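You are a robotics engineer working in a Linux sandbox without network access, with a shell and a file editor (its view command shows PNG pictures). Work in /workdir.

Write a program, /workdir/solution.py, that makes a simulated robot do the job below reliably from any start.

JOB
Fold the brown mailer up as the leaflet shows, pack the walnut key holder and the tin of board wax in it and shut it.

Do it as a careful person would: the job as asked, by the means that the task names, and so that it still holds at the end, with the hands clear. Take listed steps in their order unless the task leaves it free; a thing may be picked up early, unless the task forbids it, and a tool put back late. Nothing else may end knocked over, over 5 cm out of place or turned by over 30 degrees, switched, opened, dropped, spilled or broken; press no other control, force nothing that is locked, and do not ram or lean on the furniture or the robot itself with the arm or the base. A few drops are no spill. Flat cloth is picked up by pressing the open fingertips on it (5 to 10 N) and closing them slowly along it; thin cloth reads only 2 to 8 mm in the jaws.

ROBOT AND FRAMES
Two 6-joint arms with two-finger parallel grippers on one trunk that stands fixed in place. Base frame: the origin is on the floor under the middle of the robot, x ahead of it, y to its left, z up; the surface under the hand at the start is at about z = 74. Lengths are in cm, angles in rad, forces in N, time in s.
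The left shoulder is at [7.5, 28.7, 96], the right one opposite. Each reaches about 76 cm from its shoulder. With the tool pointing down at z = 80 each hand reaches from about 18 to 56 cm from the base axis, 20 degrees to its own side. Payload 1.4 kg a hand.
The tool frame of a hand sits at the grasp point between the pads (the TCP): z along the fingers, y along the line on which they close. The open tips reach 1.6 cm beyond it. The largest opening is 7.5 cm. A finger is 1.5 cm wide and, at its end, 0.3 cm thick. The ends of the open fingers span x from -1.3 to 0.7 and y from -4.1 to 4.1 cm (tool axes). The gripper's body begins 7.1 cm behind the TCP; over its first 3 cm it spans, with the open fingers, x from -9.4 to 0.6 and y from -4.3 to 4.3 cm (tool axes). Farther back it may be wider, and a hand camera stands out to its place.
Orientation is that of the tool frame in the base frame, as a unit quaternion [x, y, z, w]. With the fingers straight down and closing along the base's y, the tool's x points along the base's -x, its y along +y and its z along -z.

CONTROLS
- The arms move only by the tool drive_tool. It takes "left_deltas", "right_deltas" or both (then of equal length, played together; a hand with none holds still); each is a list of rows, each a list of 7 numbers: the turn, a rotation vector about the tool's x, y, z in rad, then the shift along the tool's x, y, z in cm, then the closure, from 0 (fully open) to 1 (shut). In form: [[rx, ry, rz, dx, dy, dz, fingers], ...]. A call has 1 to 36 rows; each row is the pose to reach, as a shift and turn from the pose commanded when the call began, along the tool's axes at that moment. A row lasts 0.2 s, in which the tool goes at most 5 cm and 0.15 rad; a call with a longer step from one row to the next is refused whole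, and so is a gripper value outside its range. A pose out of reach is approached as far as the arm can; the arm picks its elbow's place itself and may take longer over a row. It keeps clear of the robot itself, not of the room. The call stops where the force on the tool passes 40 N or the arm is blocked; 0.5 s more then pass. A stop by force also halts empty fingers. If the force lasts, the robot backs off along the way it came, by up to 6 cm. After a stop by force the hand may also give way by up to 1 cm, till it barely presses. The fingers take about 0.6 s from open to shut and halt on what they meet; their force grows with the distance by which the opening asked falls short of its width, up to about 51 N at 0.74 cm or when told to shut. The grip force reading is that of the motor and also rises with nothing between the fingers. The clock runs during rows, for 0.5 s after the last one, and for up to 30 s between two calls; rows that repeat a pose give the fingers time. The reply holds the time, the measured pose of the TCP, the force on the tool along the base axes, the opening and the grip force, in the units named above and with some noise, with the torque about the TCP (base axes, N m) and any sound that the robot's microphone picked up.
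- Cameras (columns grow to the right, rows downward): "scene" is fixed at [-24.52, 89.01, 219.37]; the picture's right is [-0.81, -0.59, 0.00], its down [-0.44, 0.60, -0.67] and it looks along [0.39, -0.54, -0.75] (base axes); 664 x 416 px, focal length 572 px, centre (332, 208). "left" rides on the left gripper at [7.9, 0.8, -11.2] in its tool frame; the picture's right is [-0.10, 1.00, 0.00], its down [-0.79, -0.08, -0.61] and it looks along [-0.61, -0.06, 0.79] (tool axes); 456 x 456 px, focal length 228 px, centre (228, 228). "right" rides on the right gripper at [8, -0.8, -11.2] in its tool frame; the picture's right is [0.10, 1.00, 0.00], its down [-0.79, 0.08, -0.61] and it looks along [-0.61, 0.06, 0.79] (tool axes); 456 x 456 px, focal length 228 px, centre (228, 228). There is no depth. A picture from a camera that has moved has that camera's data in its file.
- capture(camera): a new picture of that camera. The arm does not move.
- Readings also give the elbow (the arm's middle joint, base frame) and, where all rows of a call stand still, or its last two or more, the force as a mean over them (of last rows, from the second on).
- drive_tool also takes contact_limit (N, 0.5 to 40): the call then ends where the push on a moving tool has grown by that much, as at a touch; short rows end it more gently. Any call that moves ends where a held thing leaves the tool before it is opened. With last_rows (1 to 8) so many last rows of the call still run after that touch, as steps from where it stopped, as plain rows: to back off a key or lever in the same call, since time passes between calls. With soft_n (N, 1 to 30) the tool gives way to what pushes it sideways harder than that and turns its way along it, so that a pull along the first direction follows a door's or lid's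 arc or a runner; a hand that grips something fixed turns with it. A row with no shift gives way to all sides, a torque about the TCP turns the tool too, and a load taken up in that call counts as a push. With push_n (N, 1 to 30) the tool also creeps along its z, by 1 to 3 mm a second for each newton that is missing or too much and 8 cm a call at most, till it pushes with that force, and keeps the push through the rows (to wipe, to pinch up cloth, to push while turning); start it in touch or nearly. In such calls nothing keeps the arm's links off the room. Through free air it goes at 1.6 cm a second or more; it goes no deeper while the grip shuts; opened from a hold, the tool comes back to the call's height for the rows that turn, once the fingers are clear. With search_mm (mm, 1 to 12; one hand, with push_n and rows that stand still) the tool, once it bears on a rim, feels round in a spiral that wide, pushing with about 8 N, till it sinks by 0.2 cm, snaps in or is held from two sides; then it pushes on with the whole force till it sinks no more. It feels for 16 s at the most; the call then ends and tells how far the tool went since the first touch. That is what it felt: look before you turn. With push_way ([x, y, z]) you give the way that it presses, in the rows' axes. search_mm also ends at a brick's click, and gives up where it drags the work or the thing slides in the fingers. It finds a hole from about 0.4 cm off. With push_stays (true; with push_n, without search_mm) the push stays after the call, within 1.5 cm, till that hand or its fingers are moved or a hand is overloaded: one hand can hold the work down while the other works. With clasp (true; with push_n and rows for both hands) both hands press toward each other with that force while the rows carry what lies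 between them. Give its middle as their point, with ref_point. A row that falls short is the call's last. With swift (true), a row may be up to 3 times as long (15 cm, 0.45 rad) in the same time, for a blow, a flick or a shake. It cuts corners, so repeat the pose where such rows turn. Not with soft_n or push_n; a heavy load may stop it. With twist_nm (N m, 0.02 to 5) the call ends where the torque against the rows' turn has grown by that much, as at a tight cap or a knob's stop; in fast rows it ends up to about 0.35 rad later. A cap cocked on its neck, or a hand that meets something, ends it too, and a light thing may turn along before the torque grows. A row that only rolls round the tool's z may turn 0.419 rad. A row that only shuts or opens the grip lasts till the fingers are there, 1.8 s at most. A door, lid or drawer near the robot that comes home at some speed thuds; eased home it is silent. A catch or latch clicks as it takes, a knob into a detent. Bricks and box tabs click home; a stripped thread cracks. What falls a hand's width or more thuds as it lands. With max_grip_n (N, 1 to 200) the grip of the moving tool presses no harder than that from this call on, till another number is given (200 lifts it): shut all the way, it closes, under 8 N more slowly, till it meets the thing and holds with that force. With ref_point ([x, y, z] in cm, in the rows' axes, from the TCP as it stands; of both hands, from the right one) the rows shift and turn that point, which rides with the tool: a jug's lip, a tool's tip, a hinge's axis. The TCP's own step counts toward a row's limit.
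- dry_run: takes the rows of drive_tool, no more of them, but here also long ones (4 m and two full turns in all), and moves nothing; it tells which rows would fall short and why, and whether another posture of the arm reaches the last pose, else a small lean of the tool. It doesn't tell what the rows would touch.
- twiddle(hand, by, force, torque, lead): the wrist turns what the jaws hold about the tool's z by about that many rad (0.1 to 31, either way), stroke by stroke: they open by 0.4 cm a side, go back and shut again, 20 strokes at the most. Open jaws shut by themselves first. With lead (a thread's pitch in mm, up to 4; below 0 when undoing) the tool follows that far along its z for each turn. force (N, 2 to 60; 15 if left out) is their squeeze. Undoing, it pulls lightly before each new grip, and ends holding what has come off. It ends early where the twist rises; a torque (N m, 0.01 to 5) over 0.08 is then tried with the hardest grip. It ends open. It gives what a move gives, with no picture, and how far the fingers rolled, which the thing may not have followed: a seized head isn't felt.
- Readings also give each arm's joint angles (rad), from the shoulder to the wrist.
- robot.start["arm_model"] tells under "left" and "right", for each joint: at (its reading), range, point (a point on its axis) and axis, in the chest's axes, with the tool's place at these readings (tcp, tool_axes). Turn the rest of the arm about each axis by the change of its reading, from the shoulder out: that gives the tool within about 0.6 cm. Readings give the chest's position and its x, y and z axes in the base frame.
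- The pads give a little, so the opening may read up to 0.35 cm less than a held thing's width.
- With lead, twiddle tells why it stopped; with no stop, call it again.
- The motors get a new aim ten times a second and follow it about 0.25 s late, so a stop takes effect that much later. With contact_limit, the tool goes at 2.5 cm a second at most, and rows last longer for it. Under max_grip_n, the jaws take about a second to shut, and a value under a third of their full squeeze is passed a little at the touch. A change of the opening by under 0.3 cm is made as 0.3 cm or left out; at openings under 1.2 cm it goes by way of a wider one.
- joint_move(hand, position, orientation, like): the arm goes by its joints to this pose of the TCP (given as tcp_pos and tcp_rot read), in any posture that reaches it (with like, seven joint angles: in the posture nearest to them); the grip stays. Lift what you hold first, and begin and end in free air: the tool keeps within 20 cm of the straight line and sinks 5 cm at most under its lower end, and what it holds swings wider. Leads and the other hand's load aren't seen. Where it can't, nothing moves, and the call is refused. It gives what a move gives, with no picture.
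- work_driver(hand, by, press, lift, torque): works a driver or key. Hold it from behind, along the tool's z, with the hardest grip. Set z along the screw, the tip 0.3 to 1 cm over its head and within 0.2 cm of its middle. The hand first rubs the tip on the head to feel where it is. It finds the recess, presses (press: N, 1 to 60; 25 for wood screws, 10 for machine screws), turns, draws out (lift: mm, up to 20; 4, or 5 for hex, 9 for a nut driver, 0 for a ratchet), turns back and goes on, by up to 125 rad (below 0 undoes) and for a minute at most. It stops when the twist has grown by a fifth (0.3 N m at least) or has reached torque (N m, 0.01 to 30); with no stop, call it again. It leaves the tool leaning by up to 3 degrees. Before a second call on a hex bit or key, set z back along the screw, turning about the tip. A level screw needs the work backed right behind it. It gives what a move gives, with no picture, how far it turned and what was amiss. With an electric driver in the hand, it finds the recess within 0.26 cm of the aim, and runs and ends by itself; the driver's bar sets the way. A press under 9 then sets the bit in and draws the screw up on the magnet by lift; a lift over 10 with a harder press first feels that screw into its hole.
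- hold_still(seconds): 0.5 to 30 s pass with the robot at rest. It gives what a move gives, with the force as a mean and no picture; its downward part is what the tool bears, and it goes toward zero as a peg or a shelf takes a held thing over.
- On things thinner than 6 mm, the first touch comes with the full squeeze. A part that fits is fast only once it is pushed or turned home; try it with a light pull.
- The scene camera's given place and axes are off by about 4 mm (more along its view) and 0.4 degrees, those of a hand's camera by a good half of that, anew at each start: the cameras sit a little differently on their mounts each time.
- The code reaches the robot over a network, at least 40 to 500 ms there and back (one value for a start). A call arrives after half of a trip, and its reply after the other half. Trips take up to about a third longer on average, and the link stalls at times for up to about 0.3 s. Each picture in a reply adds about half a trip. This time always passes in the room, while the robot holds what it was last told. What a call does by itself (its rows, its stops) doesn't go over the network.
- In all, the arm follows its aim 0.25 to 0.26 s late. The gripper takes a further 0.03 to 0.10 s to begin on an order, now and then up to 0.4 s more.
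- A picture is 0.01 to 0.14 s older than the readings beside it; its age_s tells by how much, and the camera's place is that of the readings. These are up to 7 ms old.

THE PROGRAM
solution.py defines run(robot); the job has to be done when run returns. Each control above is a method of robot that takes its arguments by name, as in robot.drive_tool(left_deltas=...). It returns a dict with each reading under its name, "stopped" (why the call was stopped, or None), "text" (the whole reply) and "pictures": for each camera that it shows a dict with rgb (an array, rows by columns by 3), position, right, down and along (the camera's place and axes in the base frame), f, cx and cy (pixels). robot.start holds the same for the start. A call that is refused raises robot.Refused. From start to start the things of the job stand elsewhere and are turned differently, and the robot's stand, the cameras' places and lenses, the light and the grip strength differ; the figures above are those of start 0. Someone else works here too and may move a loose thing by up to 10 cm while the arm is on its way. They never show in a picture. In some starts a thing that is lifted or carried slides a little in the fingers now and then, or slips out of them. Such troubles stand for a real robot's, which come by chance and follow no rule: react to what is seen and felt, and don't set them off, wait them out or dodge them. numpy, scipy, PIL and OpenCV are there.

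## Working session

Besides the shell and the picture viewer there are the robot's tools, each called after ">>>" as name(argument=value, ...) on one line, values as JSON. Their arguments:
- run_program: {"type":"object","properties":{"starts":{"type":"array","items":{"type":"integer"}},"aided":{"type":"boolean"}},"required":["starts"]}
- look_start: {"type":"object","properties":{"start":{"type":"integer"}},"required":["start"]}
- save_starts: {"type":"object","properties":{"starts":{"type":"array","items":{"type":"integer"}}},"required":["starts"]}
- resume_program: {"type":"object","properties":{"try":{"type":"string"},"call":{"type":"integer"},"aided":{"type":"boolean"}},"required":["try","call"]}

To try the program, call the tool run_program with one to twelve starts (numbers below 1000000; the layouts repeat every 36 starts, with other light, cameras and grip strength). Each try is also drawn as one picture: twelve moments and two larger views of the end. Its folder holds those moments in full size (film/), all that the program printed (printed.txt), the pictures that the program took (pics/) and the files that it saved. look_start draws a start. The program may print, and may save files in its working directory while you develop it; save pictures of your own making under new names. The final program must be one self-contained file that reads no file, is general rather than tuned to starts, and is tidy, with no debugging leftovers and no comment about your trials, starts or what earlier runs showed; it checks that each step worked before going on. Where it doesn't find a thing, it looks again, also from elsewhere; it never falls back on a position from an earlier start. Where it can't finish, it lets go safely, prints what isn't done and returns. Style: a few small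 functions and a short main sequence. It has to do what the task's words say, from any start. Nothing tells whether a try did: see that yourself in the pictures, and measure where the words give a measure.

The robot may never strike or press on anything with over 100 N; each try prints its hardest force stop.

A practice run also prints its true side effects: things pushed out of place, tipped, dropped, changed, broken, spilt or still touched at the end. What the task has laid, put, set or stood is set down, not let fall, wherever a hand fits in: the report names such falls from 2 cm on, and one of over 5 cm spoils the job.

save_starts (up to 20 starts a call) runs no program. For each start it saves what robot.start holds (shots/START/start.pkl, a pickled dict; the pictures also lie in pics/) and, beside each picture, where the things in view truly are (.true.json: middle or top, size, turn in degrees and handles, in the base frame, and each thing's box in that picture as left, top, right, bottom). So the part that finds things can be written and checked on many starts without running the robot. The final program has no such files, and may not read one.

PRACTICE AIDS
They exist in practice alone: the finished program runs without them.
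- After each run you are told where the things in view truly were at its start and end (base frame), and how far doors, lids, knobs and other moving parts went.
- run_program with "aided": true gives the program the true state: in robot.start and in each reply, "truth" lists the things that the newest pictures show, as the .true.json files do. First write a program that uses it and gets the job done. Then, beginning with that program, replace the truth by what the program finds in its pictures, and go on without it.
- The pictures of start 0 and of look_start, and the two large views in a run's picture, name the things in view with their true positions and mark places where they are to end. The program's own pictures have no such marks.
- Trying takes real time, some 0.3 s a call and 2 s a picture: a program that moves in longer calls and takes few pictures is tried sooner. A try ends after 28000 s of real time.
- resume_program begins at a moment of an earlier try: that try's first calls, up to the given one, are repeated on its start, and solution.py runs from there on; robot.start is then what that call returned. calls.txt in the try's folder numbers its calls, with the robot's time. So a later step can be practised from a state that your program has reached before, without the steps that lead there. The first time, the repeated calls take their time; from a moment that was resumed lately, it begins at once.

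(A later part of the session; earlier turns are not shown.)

```bash
cd /workdir; wc -l src/*.py dev/dbg.py; cat src/i_lid.py
```

```text
   57 src/a_base.py
   94 src/b_model.py
  204 src/c_vision.py
   57 src/c_wares.py
  192 src/d_arm.py
  213 src/e_cell.py
  171 src/f_moves.py
  325 src/g_fold.py
  109 src/h_pack.py
  100 src/i_lid.py
   93 src/j_job.py
   91 dev/dbg.py
 1706 total
def fold_wing(cell, hand):
    """Push a wing round with one finger while the other goes behind the lid, and squeeze the two together."""
    holder = cell.other(hand)
    take(cell, holder, face_grip('lid', holder.side, 4.5, 21.8, -130, 90))
    carry(cell, between(cell.mailer, cell.benched(-90 - 20 * hand.side, y=2).bent('lid', 0).bent('tuck', 0)), 0)
    carry(cell, [cell.mailer], 4)
    cell.look(1, 3, 0.2, {'lid': 4})
    cell.note('clamped', holder)
    side, wing, start = hand.side, ('wing', hand.side), cell.mailer

    def step(angle):
        azimuth, state = np.interp(angle, (90, 180), (38, 0)), start.bent(wing, angle)
        touch, gap = state.on(wing, 12.7 * side, 19.2, -CARD / 2), np.interp(angle, (30, 90, 180), (3, 6, 0.6))
        if angle >= 90:
            gap = 8.3 * np.cos(np.radians(angle / 2))
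        across = state.way(*bearing(azimuth - 90) * (side, 1, 1))
        return dict(at=touch - across * gap / 2, tool=slanted(state, side, azimuth, 50), point=TIP, gap=gap, rows=2)

    approach(cell, hand, step(-30), 3, 6)
    cell.move({hand: [step(a) for a in sweep(-30, 175)] + [dict(gap=0, rows=3)]}, 1.5)
    caught = 1.5 * CARD < hand.width < 4 * CARD
    cell.move({hand: [step(a) for a in sweep(175, 90, 20)] + [dict(gap=7.5, rows=2), backed(dict(step(90), gap=7.5), 9)]}, 1.5)
    if not caught:
        raise Stuck(f'the {hand.name} hand missed the wing')
    cell.mailer = start.bent(wing, rest_angle(cell, 178))
    stand_by(cell, hand)
    let_go(cell, holder, back=10)


def fold_tuck(cell, hand, most=112):
    """Grip the tuck and bend it, with the lid leaning back so that the hand needn't go low."""
    hold_front(cell, cell.right, 140)
    bear_down(cell, cell.benched(-85, y=MIDDLE))
    take(cell, hand, face_grip('tuck', hand.side, 1.5, 26, -130, 90))
    start, rest = cell.mailer, rest_angle(cell, most)
    bent = start.bent('tuck', most).bent('lid', -17)
    carry(cell, between(start, bent))
    cell.see('bent', hand)
    carry(cell, between(bent, start.bent('tuck', rest).bent('lid', 0)))
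    let_go(cell, hand)
    stand_by(cell, hand)
    bear_down(cell, cell.benched(-102, y=9))


def round_tuck(state, side, panel, pitch, gap):
    """The step that sets one finger on the tuck or on the lid, the other lying a gap away across their crease."""
    across, out = state.way(0, np.cos(np.radians(pitch)), np.sin(np.radians(pitch))), state.way(side, 0, 0)
    at = state.on('tuck', side, 26.6, -0.3) + across * gap / 2 if panel == 'tuck' else state.on('lid', side, 21.2, -CARD / 2) - across * gap / 2
    return dict(at=at, tool=axes(side * np.cross(across, out) - 0.47 * out, out), point=TIP, gap=gap, rows=2)


def lower_lid(cell, hand):
    """Press down on the tuck till the lid is half shut, with the wings going in."""
    start = cell.mailer
    states = [start.bent('tuck', start['tuck'] - 15)] + [start.bent('tuck', start['tuck'] + 10).bent('lid', a) for a in sweep(start['lid'] - 8, 50)]
    steps = [round_tuck(state, hand.side, 'tuck', np.interp(state['lid'], (0, 50), (8, 0)), 7.5) for state in states]
    cell.move({hand: [swing(hand, backed(steps[0], 4), 7.5)] + steps}, 1.5, max_grip_n=200)
    cell.mailer = states[-1]
    cell.look(1, 3, creases={'lid': 8, 'tuck': 8})


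def stop_behind(cell, hand):
    """Set the shut fingers against the back wall, so that the box can't slide away."""
    pose = dict(at=cell.mailer.at(4.5 * hand.side, 6.7, 3.5), tool=slanted(cell.mailer, hand.side, 8, 42), point=TIP)
    approach(cell, hand, dict(pose, at=pose['at'] + cell.mailer.way(0, 1.5, 0)), 0, 10)
    cell.move({hand: [pose]}, 1)


def tuck_in(cell, hand):
    """Bend the tuck in behind the front wall, and bring the lid down after it."""
    side, stop = hand.side, cell.other(hand)

    def bending(lid, tuck):
        step = round_tuck(cell.mailer.bent('lid', lid).bent('tuck', tuck), side, 'tuck', max(lid + tuck / 2 - 90, 0), np.interp(tuck, (65, 115), (5.2, 3.5)))
        return dict(step, push=cell.mailer.way(0, np.interp(tuck, (70, 110), (0, 3)), 0))

    cell.move({hand: [bending(np.interp(a, (65, 115), (50, 55)), a) for a in sweep(cell.mailer['tuck'] - 5, 120, 7)], stop: [dict(push=cell.mailer.way(0, -2, 0), rows=12)]}, 1.5)
    cell.mailer = cell.mailer.bent('lid', 55).bent('tuck', 105)
    cell.look(1, 5, creases={'lid': 7, 'tuck': 15})
    cell.note('pinched', hand)
    cell.move({hand: [bending(a, 120) for a in sweep(55, 73, 5)]}, 1.5)
    cell.see('in', hand, ('left', 'right'))
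    start, behind = cell.mailer, stop.aimed()[0] + cell.mailer.way(0, 2, 0)
    cell.move({hand: [dict(round_tuck(start.bent('lid', 76), side, 'lid', 27, 4.8), push=-2 * UP, rows=6)],
               stop: [dict(rows=6), dict(at=behind), dict(at=behind + start.way(10 * stop.side, 0, 7))]}, 1.5)
    stand_by(cell, stop)
    cell.mailer = start.bent('lid', 76).bent('tuck', 100)
    cell.look(1, 3, creases={'lid': 5})
    cell.note('held', hand)
    cell.move({hand: [dict(round_tuck(cell.mailer.bent('lid', a), side, 'lid', 22, 5.2), push=-2 * UP) for a in sweep(76, 90, 5)]}, 1.5)
    cell.move({hand: [dict(push=-force * UP, rows=4) for force in (5, 10)]})
    cell.move({hand: [dict(rows=3), dict(at=hand.aimed()[0] + 1.5 * UP, rows=5), dict(at=hand.aimed()[0] + 8 * UP)]})
    cell.mailer = cell.mailer.bent('lid', 90).bent('tuck', 90)


def shut_lid(cell, hand):
    lower_lid(cell, hand)
    cell.note('lowered', hand)
    stop_behind(cell, cell.other(hand))
    tuck_in(cell, hand)
```

```bash
cd /workdir; cat src/j_job.py; cat dev/dbg.py
```

```text
def survey(cell):
    """Find the blank, learn the arms' errors from several views of it, and choose a working place with room."""
    cell.move({hand: [overview(hand, 28, 28)] for hand in cell.hands.values()})
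    views = [cell.picture(camera) for camera in (*cell.hands, 'scene')]
    for view in views[:2]:
        cell.find_fingertips(view)
    cell.search(views)
    cell.note('found')
    middle = np.clip(cell.mailer.at(0, 3, 0)[1], -4, 12)
    for x, y, z, yaw, lean in ((36, 20, 94, 0, 20), (35, 14, 86, 50, 25), (39, 16, 88, -45, 30), (30, 18, 84, 0, 10)):
        cell.move({hand: [dict(at=vec(x, middle - hand.side * y, z), tool=turn((0, -1, 0), lean) @ turn((hand.side, 0, 0), 0.6 * lean) @ upright(180 + hand.side * yaw, 0))]
                   for hand in cell.hands.values()})
        views += cell.look(0.1, 0.3, 0.02)
        for view in views[-2:]:
            if view.camera != 'scene':
                cell.find_fingertips(view)
    for view in views:
        view.eye, view.axes, _ = view.locate()
    cell.table = TableMap(views, cell.mailer)
    x = max(40, cell.table.edge + 10.5)
    cell.bench = vec(x, next((y for y in range(8, 18, 2) if cell.table.room_at(x + 7, y - 8) > 21), 18))
    for item in cell.wares.values():
        any(map(item.spotted, views))


def withdraw(cell, doubts):
    """Set down and let go of whatever is held, draw both hands back and see how the mailer lies."""
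    for hand in cell.hands.values():
        with suppress(Stuck):
            if hand.load:
                put(cell, hand, hand.load.origin)
            elif hand.hold:
                carry(cell, between(cell.mailer, cell.mailer.laid()))
    for hand in cell.hands.values():
        at = hand.pose(TIP)[0]
        with suppress(Stuck):
            if hand.hold or at[2] < TABLE + 10 or np.linalg.norm(at - cell.mailer.at(0, 3, 12)) < 15:
                let_go(cell, hand, hand.width + 3 if hand.hold else hand.gap)
    stand_by(cell, *cell.hands.values())
    for hand in cell.hands.values():
        if hand.adrift:
            cell.anchor(hand)
    cell.mailer = cell.mailer.laid()
    cell.look(1.5, 5, 0.1, {'back': 3, 'lid': 3, ('wing', 1): 9, ('wing', -1): 9, **doubts})


def steps_left(cell):
    """The steps that the mailer still calls for, in their order: the function, its hand and the creases that it bends."""
    mailer, loose = cell.mailer, [hand for hand in cell.hands.values() if not locked(cell, hand)]
    if max(mailer[ear, side] for ear, side in product(('front ear', 'back ear'), (1, -1))) < 45:
        if mailer['front'] < 8:
            yield from ((park, hand, []) for hand, item in cell.wares.items() if item.place is None or in_the_way(cell, item))
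        if mailer['front'] < 55:
            yield fold_front, cell.left, ['front']
        if mailer['back'] < 62:
            yield fold_back, cell.left, ['back', ('back ear', -1), 'front']
        if mailer['front'] < 84:
            yield stand_front, cell.right, ['front']
    for hand in loose:
        ears = [('back ear', hand.side), ('front ear', hand.side)]
        if min(mailer[ear] for ear in ears) < 66:
            yield turn_ears_in, hand, ears
    yield from ((fold_side, hand, [('outer', hand.side), ('inner', hand.side), 'back']) for hand in loose)
    yield from ((pack, hand, []) for hand, item in cell.wares.items() if not item.packed)
    if mailer['lid'] < 85:
        yield from ((fold_wing, hand, [('wing', hand.side), 'lid']) for hand in (cell.right, cell.left) if mailer['wing', hand.side] < 70)
        if mailer['tuck'] < 35:
            yield fold_tuck, cell.left, ['tuck', 'lid']
        yield shut_lid, cell.left, ['lid', 'tuck']


def attempt(cell, step, hand, creases):
    """Try a step. Whatever comes of it, end with the hands clear and the mailer seen."""
    doubt = 7
    try:
        step(cell, hand)
    except (Stuck, cell.robot.Refused) as trouble:
        doubt = 30
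        cell.told(trouble)
    for _ in range(3):
        with suppress(Stuck, cell.robot.Refused):
            return withdraw(cell, dict.fromkeys(creases, doubt))
        doubt = 30
    raise Stuck('the mailer is lost from sight')


def work(cell):
    tries = Counter()
    while step := next(steps_left(cell), None):
        tries[step[:2]] += 1
        if tries[step[:2]] > 4:
            raise Stuck(f'{step[0].__name__.replace("_", " ")} fails')
        attempt(cell, *step)
import pickle
np.set_printoptions(precision=2, suppress=True, linewidth=200)
DOWN=axes([0,0,-1],[-1,0,0])
class Log:
    def __init__(s,robot): s.r=robot; s.start=robot.start; s.Refused=robot.Refused; s.L=[('start',{},robot.start)]; s.T={}; s.n=0; s.take(robot.start)
    def take(s,r):
        for t in r.get('truth',[]): s.T[t['name']]=t
    def __getattr__(s,n):
        def f(**k):
            r=getattr(s.r,n)(**k); s.n+=1; r['n']=s.n; s.L.append((n,k,r))
            if n=='capture': s.take(r)
            else: [print('   SOUND',s.n,l[:150]) for l in r['text'].split('\n') if re.search('sound|hear|click|thud',l.lower())]
            return r
        return f
    def note(s,*a): s.L.append(('note',a,None))
    def save(s): pickle.dump(s.L,open('log.pkl','wb')); pickle.dump(CK,open('ck.pkl','wb')); pickle.dump(FITS,open('fits.pkl','wb')); pickle.dump(LOOKS,open('looks.pkl','wb'))
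def tname(n):
    if n=='floor': return 'brown mailer'
    if isinstance(n,str): return 'brown mailer '+dict(front='front wall',back='back wall',lid='lid',tuck='tuck flap')[n]
    return 'brown mailer '+('right ' if n[1]>0 else 'left ')+{'outer':'outer wall','top':'wall top','inner':'inner wall','wing':'lid wing'}.get(n[0],n[0])
def short(n): return n if isinstance(n,str) else ('R' if n[1]>0 else 'L')+''.join(w[0] for w in n[0].split())
def true_angles(T): return np.array([0]+[T.get(tname(n),{}).get('now',0) for n in NAMES[1:]])
def true_mailer(T):
    t=T['brown mailer']; m=Mailer(*t['centre'][:2],t['yaw']); m.angles=true_angles(T); return m
def angs(a): return ' '.join(f'{short(n)}={x:.0f}' for n,x in zip(NAMES,a) if abs(x)>1)
def yaw_of(m): return np.degrees(np.arctan2(m.axes[1,0],m.axes[0,0]))
def note(c,tag,h=None):
    m=c.mailer; T=c.robot.T; t=T.get('brown mailer',dict(centre=[0,0,74],yaw=0,tilt=0)); ta=true_angles(T)
    s=f"[{c.robot.n}] {tag}: {(m.place-[0,0,74]).round(1)} {m.yaw:.0f} t{np.degrees(np.arccos(m.axes[2,2].clip(-1,1))):.0f} true {(np.array(t['centre'])-[0,0,74]).round(1)} {t['yaw']:.0f} t{t['tilt']} q{getattr(c,'verdict',vec(0,0)).astype(int)} "
    s+=' '.join(f'{short(n)}={x:.0f}/{y:.0f}' for n,x,y in zip(NAMES,m.angles,ta) if abs(x-y)>6 or abs(y)>15 and abs(y-90)>4 and n[0] not in('top','inner'))
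    if h: s+=f" | tip {(m.axes.T@(h.pose(TIP)[0]-m.place)).round(1)} F {(m.axes.T@h.force()).round(0)} w {h.width}"
    print(s)
Cell.note=note
SEE=False
def see(c,tag,h,cams=None):
    if 'DRY' in globals() or not SEE: return
    for n in cams or [h.name]: c.picture(n)
    T=c.robot.T; a=true_angles(T); m=c.mailer.laid(); t=T['brown mailer']
    print(f"[{c.robot.n}] {tag}",' '.join(f'{short(n)}={y:.0f}' for n,y in zip(NAMES,a) if abs(y)>3 and (isinstance(n,str) or n[1]==h.side)),'w',h.width,'tip',(m.axes.T@(h.pose(TIP)[0]-m.place)).round(1),'F',(m.axes.T@h.force()).round(0),t['centre'],t['yaw'])
Cell.see=see
def told(c,what,item=None):
    if item: print('  ',what,item,item.place[:2].round(1),round(item.yaw),[(t['centre'],t['yaw']) for n,t in c.robot.T.items() if item.name in n])
    else:
        import traceback; print(f'[{c.robot.n}] TROUBLE',str(what)[:150],[f'{f.name}:{f.lineno}' for f in traceback.extract_tb(what.__traceback__)][1:])
Cell.told=told
CK={}; FITS=[]; RESUME=None
def freeze(o): return {k:None if k=='load' else v for k,v in vars(o).items()}
def ck(c,name):
    d={k:v for k,v in vars(c).items() if k not in('robot','hands','left','right','mailer','wares','table')}
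    CK[name]=(c.robot.n,pickle.dumps(dict(cell=d,mailer=c.mailer and freeze(c.mailer),left=freeze(c.left),right=freeze(c.right),T={n:{k:v for k,v in t.items() if k in('centre','yaw','tilt','now')} for n,t in c.robot.T.items()},
        wares=[{k:v for k,v in vars(it).items() if k!='coloured'} for it in c.wares.values()],table=c.table and (c.table.edge,c.table.room[::10,::10].clip(0,40).astype(np.uint8)))))
def thaw(cls,d): o=cls.__new__(cls); vars(o).update(d); return o
_fit=Cell.fit
def _logfit(c,views,*a,**k):
    before=copy.copy(c.mailer); r=_fit(c,views,*a,**k)
    FITS.append(dict(n=c.robot.n,before=freeze(before),after=freeze(c.mailer),views=[(v.n,v.camera,v.eye,v.axes) for v in views],T=dict(c.robot.T),r=r)); return r
Cell.fit=_logfit
LOOKS=[]; _look=Cell.look
def _loglook(c,*a,**k):
    import sys; ck(c,'_'); LOOKS.append((*CK.pop('_'),a,k,sys._getframe(1).f_code.co_name,sys._getframe(2).f_code.co_name)); return _look(c,*a,**k)
Cell.look=_loglook
def revive(d,robot):
    d=pickle.loads(d); c=thaw(Cell,d['cell']); c.robot=robot; robot.T=d['T']; c.mailer=thaw(Mailer,d['mailer']); c.left,c.right=thaw(Hand,d['left']),thaw(Hand,d['right']); c.hands=dict(left=c.left,right=c.right)
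    c.wares=dict(zip(c.hands.values(),wares())); [vars(it).update(v) for it,v in zip(c.wares.values(),d['wares'])]
    c.table=d['table'] and thaw(TableMap,dict(edge=d['table'][0],room=cv2.resize(d['table'][1].astype(np.float32),TOP_VIEW.shape[1::-1])))
    [vars(h).setdefault(k,0) for h in c.hands.values() for k in("adrift",)]; vars(c).setdefault('fast',[]); vars(c).setdefault('clicked',False)
    [c.fasten(*[(n,h.side) for n in('outer','top','inner','front ear','back ear')]) for h in c.hands.values() if vars(h).pop('clicks',0)]; return c
_pic=Cell.picture
def _logpic(c,cam): v=_pic(c,cam); v.n=c.robot.n; return v
Cell.picture=_logpic
_attempt=attempt; UNTIL=None
class Enough(Exception): pass
def attempt(c,step,hand,creases):
    name=step.__name__+'_'+hand.name[0]
    if UNTIL and name.startswith(UNTIL): raise Enough
    _attempt(c,step,hand,creases); c.note('== '+name)
    while name in CK: name+='+'
    ck(c,name)
def run(robot):
    robot=Log(robot)
    try:
        if RESUME:
            import base64,zlib; name,robot.n,d=pickle.loads(zlib.decompress(base64.b85decode(RESUME))); c=revive(d,robot)
        else:
            c=Cell(robot); survey(c); c.note('== survey'); print('edge',round(c.table.edge,1),'bench',c.bench); [it.place is None or c.told('at',it) for it in c.wares.values()]; ck(c,'survey')
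        work(c); print('DONE')
    except Enough: pass
    except Stuck as e:
        c.told(e)
        if 'DRY' not in globals(): [c.picture(n) for n in('left','right','scene')]; c.note('end')
    finally: robot.save()
```

```bash
cd /workdir; cat src/d_arm.py src/e_cell.py
```

```text
JOINTS = [0, 1, 3, 4, 5, 6]
STIFFNESS = vec(8000, 8000, 8000, 1000, 1000, 1000)  # N cm per rad, of the motors
GIVE = vec(0.1, 0.06, 0.06, 0.1, 0.1, 0.1)  # how much more each joint yields than its motor reads
LAG = vec(0.0045, 0.015, 0.009, 0.009, 0.01, 0.008)  # rad by which friction holds each joint back
TIP = vec(0, 0, 1.6)
HAND_CORNERS = vec((8.8, 0, -12), (0, 4.5, -5), (0, -4.5, -5), (-9, 4.5, -6), (-9, -4.5, -6), (-4, 0, -16))
TRUNK = 16.4, 86.7  # x and z of the upper front edge of the plate that bears the arms


class Stuck(Exception):
    """A step can't be done."""


class Hand:
    """One arm: its kinematics, what is known of their errors, and the pose it is aimed at."""

    def __init__(self, start, name):
        model, chest = start['arm_model'][name], vec(*start['chest position'])
        self.name, self.side = name, 1 if name == 'right' else -1
        self.zero, self.limits = np.array(model['at'])[JOINTS], np.array(model['range'])[JOINTS]
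        self.pivots, self.hinges = np.array(model['point'])[JOINTS] + chest, np.array([unit(model['axis'][j]) for j in JOINTS])
        self.home = model['tcp'] + chest, Rotation.from_matrix(np.array(model['tool_axes']).T).as_matrix()
        self.errors = np.zeros(18)  # joint offsets; shift and turn of the camera on its mount; and of the arm's base
        self.errors[16] = -0.014
        self.read(start)
        eye, camera = camera_pose(start['pictures'][name])
        self.mount = self.read_pose[1].T @ (eye - self.read_pose[0]), self.read_pose[1].T @ camera
        self.sent, self.sent_joints, self.play, self.trim = self.read_pose, self.joints, np.zeros(6), np.zeros(6)
        self.aim, self.point, self.push, self.gap = self.true_joints(self.joints), TIP, np.zeros(3), 7.5
        self.adrift = False  # whether the robot may have another aim than was sent
        self.hold = None  # the panel in its fingers, and where and how they lie on it
        self.load = None  # or the item

    def read(self, reply):
        self.read_pose = vec(*reply[self.name + '_tcp_pos']), Rotation.from_quat(reply[self.name + '_tcp_rot']).as_matrix()
        self.joints = self.solve(*self.read_pose, np.array(reply[self.name + '_joint angles'])[JOINTS])[0]
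        self.width = reply[self.name + '_grip_width']

    def chain(self, joints):
        """The tool's place and axes, and each joint's place and axis."""
        spin, shift, pivots, hinges = np.eye(3), np.zeros(3), [], []
        for hinge, pivot, angle in zip(self.hinges, self.pivots, joints - self.zero):
            pivots.append(spin @ pivot + shift)
            hinges.append(spin @ hinge)
            bend = rot(hinge * angle)
            spin, shift = spin @ bend, shift + spin @ (pivot - bend @ pivot)
        return spin @ self.home[0] + shift, spin @ self.home[1], np.array(pivots), np.array(hinges)

    def jacobian(self, joints, point=np.zeros(3)):
        place, tool, pivots, hinges = self.chain(joints)
        return np.vstack([np.cross(hinges, place + tool @ point - pivots).T, hinges.T])

    def solve(self, place, tool, joints, margin=-1.0):
        """Joint angles for a tool pose, near the given ones, and by how much it is missed (cm, rad).

        Where a joint would come within the margin of its end, the fingertips keep their place and the tool leans."""
        low, high = self.limits[:, 0] + margin, self.limits[:, 1] - margin
        for _ in range(30):
            at, facing, pivots, hinges = self.chain(joints)
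            tip, free = at + facing @ TIP, np.ones(6)
            error, slope = np.r_[place + tool @ TIP - tip, cv2.Rodrigues(tool @ facing.T)[0].ravel()], np.vstack([np.cross(hinges, tip - pivots).T, hinges.T])
            for _ in range(2):
                weighted = (slope * free).T * vec(1, 1, 1, 16, 16, 16)
                step = np.linalg.solve(weighted @ (slope * free) + 0.02 * np.eye(6), weighted @ error)
                free = free * ~(((joints <= low) & (step < 0)) | ((joints >= high) & (step > 0)))
            joints = np.clip(joints + step * 0.3 / max(0.3, np.abs(step).max()), low, high)
            if np.abs(step).max() < 1e-4:
                break
        return joints, np.linalg.norm(error.reshape(2, 3), axis=1)

    def droop(self, joints):
        """By how much the arm's weight bends its joints beyond the readings."""
        place, tool, pivots, hinges = self.chain(joints)
        weights = [(2, pivots[1:3].mean(0), 13), (3, pivots[2:4].mean(0), 10), (4, pivots[3:5].mean(0), 4.5), (6, place + tool @ vec(-4, 0, -10), 10)]
        torque = sum(-weight * np.cross(hinges, middle - pivots)[:, 2] * (np.arange(6) < count) for count, middle, weight in weights)
        return GIVE * torque / STIFFNESS

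    def true_joints(self, joints):
        return joints + self.errors[:6] + self.droop(joints)

    def placed(self, joints):
        """The tool's true pose at these true joint angles."""
        (place, tool), base = self.chain(joints)[:2], rot(self.errors[15:])
        return self.pivots[1] + self.errors[12:15] + base @ (place - self.pivots[1]), base @ tool

    def reach(self, place, tool, joints):
        """The true joint angles for a true pose of the tool, and whether the arm gets there or nearly."""
        base = rot(-self.errors[15:])
        joints, miss = self.solve(self.pivots[1] + base @ (place - self.errors[12:15] - self.pivots[1]), base @ tool, joints, 0.07)
        return joints, bool(np.all(miss < (0.5, 0.3)))

    def posture(self, at, tool, point=TIP):
        """The joint angles that bring a point of the tool to a pose, or None where there are none."""
        found = [self.reach(at - tool @ vec(*point), tool, vec(0.5, 0.8, 1.2, 0.8, 1.57, roll)) for roll in (0.0, 1.5, -1.5)]
        return min((joints for joints, reached in found if reached), key=lambda joints: np.abs(self.placed(joints)[1] - tool).sum(), default=None)

    def fits(self, at, tool, slack):
        """Whether the fingertips get to a pose, leaning by no more than the slack, with the hand clear of the trunk."""
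        joints = self.posture(at, tool)
        if joints is None or joints[2] < 0.3:
            return False
        place, facing = self.placed(joints)
        x, _, z = (place + HAND_CORNERS @ facing.T).T
        return np.linalg.norm(rotvec(facing @ tool.T)) < slack and np.hypot((x - TRUNK[0]).clip(0), (z - TRUNK[1]).clip(0)).min() > 3.2

    def actual(self, joints):
        """The true joint angles at these readings, under the present command."""
        return self.true_joints(joints) - GIVE * (self.sent_joints - joints)

    def pose(self, point=None):
        """Where a point of the tool truly is, and the tool's axes."""
        place, tool = self.placed(self.actual(self.joints))
        return place + tool @ (self.point if point is None else point), tool

    def aimed(self, point=None):
        place, tool = self.placed(self.aim)
        return place + tool @ (self.point if point is None else point), tool

    def force(self):
        """The force with which the tool's point presses, judged by how far the joints lag."""
        slope = self.jacobian(self.joints, self.point)[:3].T / (LAG * STIFFNESS)[:, None]
        return np.linalg.lstsq(slope, (self.sent_joints - self.trim - self.joints) / LAG, rcond=None)[0]

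    def camera(self, joints):
        """The camera's true pose at these readings, and how it changes with the errors."""
        joints, offset = self.actual(joints), self.mount[0] + self.errors[6:9]
        place, tool = self.placed(joints)
        eye, by_base = place + tool @ offset, np.eye(6)
        by_base[:3, 3:] = skew(self.pivots[1] - eye)
        return eye, tool @ rot(self.errors[9:12]) @ self.mount[1], np.hstack([self.jacobian(joints, offset), np.kron(np.eye(2), tool), by_base])

    def command(self, joints, push):
        """The joint angles to ask for, so that the arm truly gets to these and presses with this force."""
        self.play = np.clip(self.play + (joints - self.aim) / 0.002, -1, 1)
        self.aim, self.push = joints, push
        torque = self.jacobian(joints, self.point)[:3].T @ push
        return 2 * joints - self.true_joints(joints) + (torque / STIFFNESS + 0.8 * LAG * self.play) * (1 + GIVE) + self.trim

    def plan(self, steps, speed):
        """Rows of (joint angles, gap) through the steps: dicts with any of at, tool, point, gap, push, rows, joints."""
        rows = []
        for step in steps:
            self.point, self.gap = vec(*step.get('point', self.point)), step.get('gap', self.gap)
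            (place, tool), joints, push = self.aimed(), self.aim, self.push
            if 'joints' in step:
                way = [joints + (step['joints'] - joints) * k for k in shares(np.abs(step['joints'] - joints).max() / 0.04 / speed)]
            else:
                shift, spin = step.get('at', place) - place, rotvec(step.get('tool', tool) @ tool.T)
                way = []
                for k in shares(max(np.linalg.norm(shift) / speed, np.linalg.norm(spin) * 25 / speed, step.get('rows', 1))):
                    facing = rot(spin * k) @ tool
                    joints, reached = self.reach(place + shift * k - facing @ self.point, facing, joints)
                    if not reached:
                        raise Stuck(f'the {self.name} hand does not reach {np.round(place + shift * k, 1)} {joints}')
                    way.append(joints)
            more = vec(*step.get('push', (0, 0, 0))) - push
            rows += [(self.command(q, push + more * k), self.gap) for q, k in zip(way, shares(len(way)))]
        return self.spaced(rows)

    def spaced(self, rows):
        """The rows, with more put between those that are too far apart."""
        spaced, last = [], self.sent_joints
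        for joints, gap in rows:
            change = self.jacobian((joints + last) / 2) @ (joints - last)
            parts = shares(max(np.linalg.norm(change[:3]) / 4.4, np.linalg.norm(change[3:]) / 0.13))
            spaced += [(last + (joints - last) * k, gap) for k in parts]
            last = joints
        return spaced

    def deltas(self, rows):
        place, tool = self.sent
        poses = [self.chain(joints)[:2] for joints, _ in rows]
        self.sent, self.sent_joints = poses[-1], rows[-1][0]
        return [np.r_[rotvec(tool.T @ facing), tool.T @ (at - place), np.clip(1 - gap / 7.5, 0, 1)].tolist() for (at, facing), (_, gap) in zip(poses, rows)]

    def resumed(self, rows):
        """The rows that are left, to go on with them from where the arm was stopped."""
        rows = rows or [(self.sent_joints, self.gap)]
        self.sent, self.sent_joints, self.adrift = self.read_pose, self.joints, True
        return self.spaced(rows)

    def halted(self, joints):
        """Note that a move has ended early, with about these joint angles asked for."""
        self.sent, self.sent_joints, self.adrift = self.chain(joints)[:2], joints, True
        self.aim, self.push = self.true_joints(self.joints), np.zeros(3)


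def shares(count):
    count = max(1, int(np.ceil(count)))
    return np.arange(1, count + 1) / count


STATE = {'mailer': slice(0, 22), 'left': slice(22, 40), 'right': slice(40, 58), 'scene': slice(58, 64)}
ARM_DOUBT = [0.012, 0.012, 0.012, 0.025, 0.025, 0.06] + [0.25] * 3 + [0.003] * 3 + [0.7, 0.4, 0.2, 0.002, 0.006, 0.002]
PICTURE_DOUBT = vec(0.06, 0.06, 0.06, 0.003, 0.003, 0.003)


class Cell:
    """The robot, and what its pictures have told of the mailer and of its own errors."""

    def __init__(self, robot):
        self.robot = robot
        self.hands = {name: Hand(robot.start, name) for name in ('left', 'right')}
        self.left, self.right = self.hands.values()
        self.scene_errors, self.mailer, self.table = np.zeros(6), Mailer(0, 0, 0), None
        self.wares = dict(zip(self.hands.values(), wares()))
        self.bench = vec(42, 8)  # where the mailer is worked on
        self.clicked = False
        self.fast = []  # the creases that the locked side walls hold square
        self.keeps = 0.68  # the share of a hard bend that the creases keep
        self.doubt = np.diag(np.r_[np.full(22, 1e-4), ARM_DOUBT, ARM_DOUBT, [0.5] * 3, [0.007] * 3] ** 2)

    def other(self, hand):
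        return self.left if hand is self.right else self.right

    def benched(self, yaw, ahead=0.0, y=None):
        """The mailer laid at the working place, or farther ahead, or at another y."""
        return self.mailer.laid(self.bench[0] + ahead, self.bench[1] if y is None else y, yaw)

    def move(self, steps, speed=3.0, **options):
        """Take each hand of the dict through its steps, all at the same time."""
        plans = {hand: hand.plan(way, speed) for hand, way in steps.items()}
        plans = {hand: rows + rows[-1:] * 2 for hand, rows in plans.items()}
        while plans:
            count = min(max(map(len, plans.values())), 36)
            deltas = {hand.name + '_deltas': hand.deltas((rows + rows[-1:] * count)[:count]) for hand, rows in plans.items()}
            reply = self.robot.drive_tool(**deltas, **options)
            for hand in self.hands.values():
                hand.read(reply)
            self.clicked |= 'click' in str(reply.get('heard'))
            let_slip = re.search(r'row (\d+) \((\w+) hand\): the held thing left', reply['stopped'] or '')
            fell_short = re.search(r'\w+ hand out of reach.*?row (\d+).*', reply['text'])
            if let_slip and not self.hands[let_slip[2]].hold:
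                plans = {hand: hand.resumed(plans.get(hand, [])[int(let_slip[1]):]) for hand in self.hands.values()}
            elif reply['stopped']:
                for hand in self.hands.values():
                    hand.halted(hand.joints)
                raise Stuck(reply['stopped'])
            elif fell_short:
                for hand, rows in plans.items():
                    hand.halted(rows[:int(fell_short[1])][-1][0])
                raise Stuck(fell_short[0])
            else:
                plans = {hand: rows[count:] for hand, rows in plans.items() if rows[count:]}

    def anchor(self, hand):
        """Send a free hand's aim anew, in absolute terms."""
        place, tool = hand.sent
        reply = self.robot.joint_move(hand=hand.name, position=place.tolist(), orientation=Rotation.from_matrix(tool).as_quat().tolist(),
                                      like=np.insert(hand.sent_joints, 2, 0).tolist())
        hand.read(reply)
        hand.adrift = False

    def settle(self, hand, rounds=2, near=0.08):
        """Make up for what friction and weight leave between a free hand and its aim."""
        for _ in range(rounds):
            miss = hand.aim - hand.actual(hand.joints)
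            if np.linalg.norm(hand.jacobian(hand.aim, hand.point)[:3] @ miss) < near:
                break
            hand.trim = hand.trim + miss
            self.move({hand: [{}]})

    def unsure(self, place=0.0, yaw=0.0, lift=0.0, creases={}, hung={}):
        """Admit that the mailer may have moved, its creases have bent, or its floor has swung about them (cm, degrees)."""
        spread = np.zeros(len(self.doubt))
        spread[:6] = place, place, lift, lift / 8, lift / 8, np.radians(yaw)
        for name, degrees in creases.items():
            spread[5 + NAMES.index(name)] = np.radians(degrees)
        self.doubt += np.diag(spread ** 2)
        for name, degrees in hung.items():
            (point, axis), way = self.mailer.hinge(name), np.zeros(len(self.doubt))
            way[:6], way[5 + NAMES.index(name)] = np.r_[np.cross(axis, point - self.mailer.place), -axis], 1
            self.doubt += np.outer(way, way) * np.radians(degrees) ** 2

    def fasten(self, *creases):
        for name in creases:
            self.mailer, index = self.mailer.bent(name, 90), 5 + NAMES.index(name)
            self.doubt[index] = self.doubt[:, index] = 1e-8 * (np.arange(len(self.doubt)) == index)
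        self.fast += creases

    def picture(self, camera):
        """A new view, with a function that gives its camera's true pose by what is known of the errors."""
        view = View(self.robot.capture(camera=camera)['pictures'][camera])
        eye, facing = view.eye, view.axes
        if camera == 'scene':
            view.locate = lambda: (eye + self.scene_errors[:3], rot(self.scene_errors[3:]) @ facing, np.eye(6))
        else:
            hand = self.hands[camera]
            tool = facing @ hand.mount[1].T
            joints = hand.solve(eye - tool @ hand.mount[0], tool, hand.joints)[0]
            view.locate = lambda: hand.camera(joints)
        view.camera, (view.eye, view.axes, _) = camera, view.locate()
        return view

    def correct(self, step):
        self.mailer.shift(step[STATE['mailer']])
        self.scene_errors += step[STATE['scene']]
        for name, hand in self.hands.items():
            hand.errors = hand.errors + step[STATE[name]]

    def fit(self, views, rounds=(30, 20, 12, 8, 5, 3, 2, 2)):
        """Correct the mailer and the cameras, within their doubts, till its outline lies on the views' edges."""
        size = len(self.doubt)
        doubt = np.diag(np.r_[np.zeros(size), np.tile(PICTURE_DOUBT ** 2, len(views))])
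        doubt[:size, :size] = self.doubt
        prior, moved = np.linalg.inv(doubt), np.zeros(len(doubt))
        for limit in rounds:
            slopes, offsets = [np.zeros((0, len(doubt)))], [[]]
            for view, own in zip(views, np.arange(size, len(doubt)).reshape(-1, 6)):
                eye, facing, by_errors = view.locate()
                view.eye, view.axes = eye + moved[own[:3]], rot(moved[own[3:]]) @ facing
                points, pixels, normals, panels, behind = self.mailer.edges(view)
                if len(points):
                    rows = np.zeros((len(points), len(doubt)))
                    rows[:, STATE['mailer']], rows[:, own] = self.mailer.slopes(view, points, normals, panels)
                    rows[:, STATE[view.camera]] = rows[:, own] @ by_errors
                    spread = np.clip(1.5 * np.sqrt(np.sum(rows @ doubt * rows, 1)), 2, limit)
                    offset, found = best_offsets(edge_scores(view, pixels, normals, behind, 2 * limit), spread)
                    slopes.append(rows[found])
                    offsets.append(offset[found])
            slopes, offsets, step = np.vstack(slopes), np.concatenate(offsets), np.zeros(len(doubt))
            for scale in np.geomspace(limit, max(limit / 6, 0.6), 6):
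                weighted = slopes.T * (0.15 / scale ** 2 / (1 + ((offsets - slopes @ step) / scale) ** 2) ** 2)
                step = np.linalg.solve(weighted @ slopes + prior, weighted @ offsets - prior @ moved)
            self.correct(step)
            moved += step
        self.doubt = np.linalg.inv(weighted @ slopes + prior)[:size, :size]
        return np.sum(np.abs(offsets - slopes @ step) < 1.2)

    def find_fingertips(self, view):
        """Learn how a hand's camera sits on its mount from where it shows the open fingertips."""
        hand = self.hands[view.camera]
        for side in (1, -1):
            sight = vec(0.52, side * (hand.width / 2 + 0.23), 1.57) - hand.mount[0] - hand.errors[6:9]
            facing = rot(hand.errors[9:12]) @ hand.mount[1]
            x, y, depth = sight @ facing
            guess = view.centre + view.focal * vec(x, y) / depth
            seen = fingertip_pixel(view, guess)
            grad, slope = view.focal / depth * vec((1, 0, -x / depth), (0, 1, -y / depth)) @ facing.T, np.zeros((2, len(self.doubt)))
            slope[:, STATE[hand.name]][:, 6:12] = np.hstack([-grad, grad @ skew(sight)])
            sureness = np.linalg.inv(slope @ self.doubt @ slope.T + 0.6 * np.eye(2))
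            if seen is not None and (seen - guess) @ sureness @ (seen - guess) < 12:
                gain = self.doubt @ slope.T @ sureness
                self.correct(gain @ (seen - guess))
                self.doubt -= gain @ slope @ self.doubt

    def scan(self, views, span, expected, creases, hung):
        """Set each very doubtful crease to the angle that the views bear out best; the largest change."""
        before = self.mailer.angles
        for change, doubts in ((Mailer.hung, hung), (Mailer.bent, creases)):
            for name in [name for name in doubts if doubts[name] > 6]:
                angles = np.r_[self.mailer[name], expected[name] + np.arange(-2.5 * doubts[name], 2.5 * doubts[name] + 1, 3)]
                guesses = [change(self.mailer, name, angle) for angle in angles]
                self.mailer = guesses[np.argmax([sum(guess.support(view, span) for view in views) for guess in guesses] - 1.5 * ((angles - expected[name]) / doubts[name]) ** 2)]
        return np.abs(self.mailer.angles - before).max()

    def match(self, views, place, yaw, lift, creases, hung):
        """Fit the mailer to the views; how well it then agrees with them."""
        expected, doubt = self.mailer.moved(), self.doubt
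        creases = {name: degrees for name, degrees in creases.items() if name not in self.fast}
        for again in range(3):
            if self.scan(views, 2 if again else 5, expected, creases, hung) < 4 and again:
                break
            self.doubt = doubt.copy()
            self.unsure(place, yaw, lift, *({name: min(degrees, 6) for name, degrees in doubts.items()} for doubts in (creases, hung)))
            self.fit(views)
        agreed, denied = self.verdict = sum(map(self.mailer.agreement, views))
        return agreed / (agreed + denied + 8)

    def belief(self):
        return self.mailer.moved(), self.doubt.copy(), self.scene_errors.copy(), self.left.errors, self.right.errors

    def believe(self, belief):
        self.mailer, self.doubt, self.scene_errors, self.left.errors, self.right.errors = copy.deepcopy(belief)

    def best_match(self, views, guesses, *doubts):
        """Fit the mailer from one guess after the other, till it agrees well with the views."""
        expected, tried = self.belief(), []
        for guess in guesses:
            self.believe(expected)
            self.mailer = guess(self.mailer)
            tried.append((self.match(views, *doubts), self.belief()))
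            if tried[-1][0] > 0.72:
                return
        share, best = max(tried, key=lambda one: one[0])
        self.believe(best if share > 0.5 else expected)
        if share <= 0.5:
            raise Stuck('the mailer is not to be seen where it should be')

    def search(self, views):
        """Find the mailer anywhere on the table, however it is turned."""
        guesses = [lambda mailer, some=some: mailer.laid(42, 6, 0).sought(some, 26, 180, 2).sought(some, 2, 6, 1) for some in [views] + [[view] for view in views]]
        self.best_match(views, guesses, 2.5, 5, 0.05, {}, {})

    def look(self, place=0.5, yaw=1.5, lift=0.05, creases={}, hung={}):
        """Find the mailer in new pictures: near where it should be, else farther off, with the scene camera too."""
        views, expected = [self.picture(camera) for camera in self.hands], self.belief()
        if self.match(views, place, yaw, lift, creases, hung) <= 0.72:
            views.append(self.picture('scene'))
            self.believe(expected)
            guesses = [lambda mailer, far=far: mailer.sought(views, *far, 1) for far in ((0, 0), (4, 18), (12, 45))]
            self.best_match(views, guesses, 1, 3, max(lift, 0.3), {**dict.fromkeys(NAMES[1:], 3), **creases}, hung)
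        if np.linalg.norm(self.mailer.place - expected[0].place) > 2.5 + 2 * place and not any(hand.hold for hand in self.hands.values()):
            raise Stuck('the mailer has moved')
        return views
```

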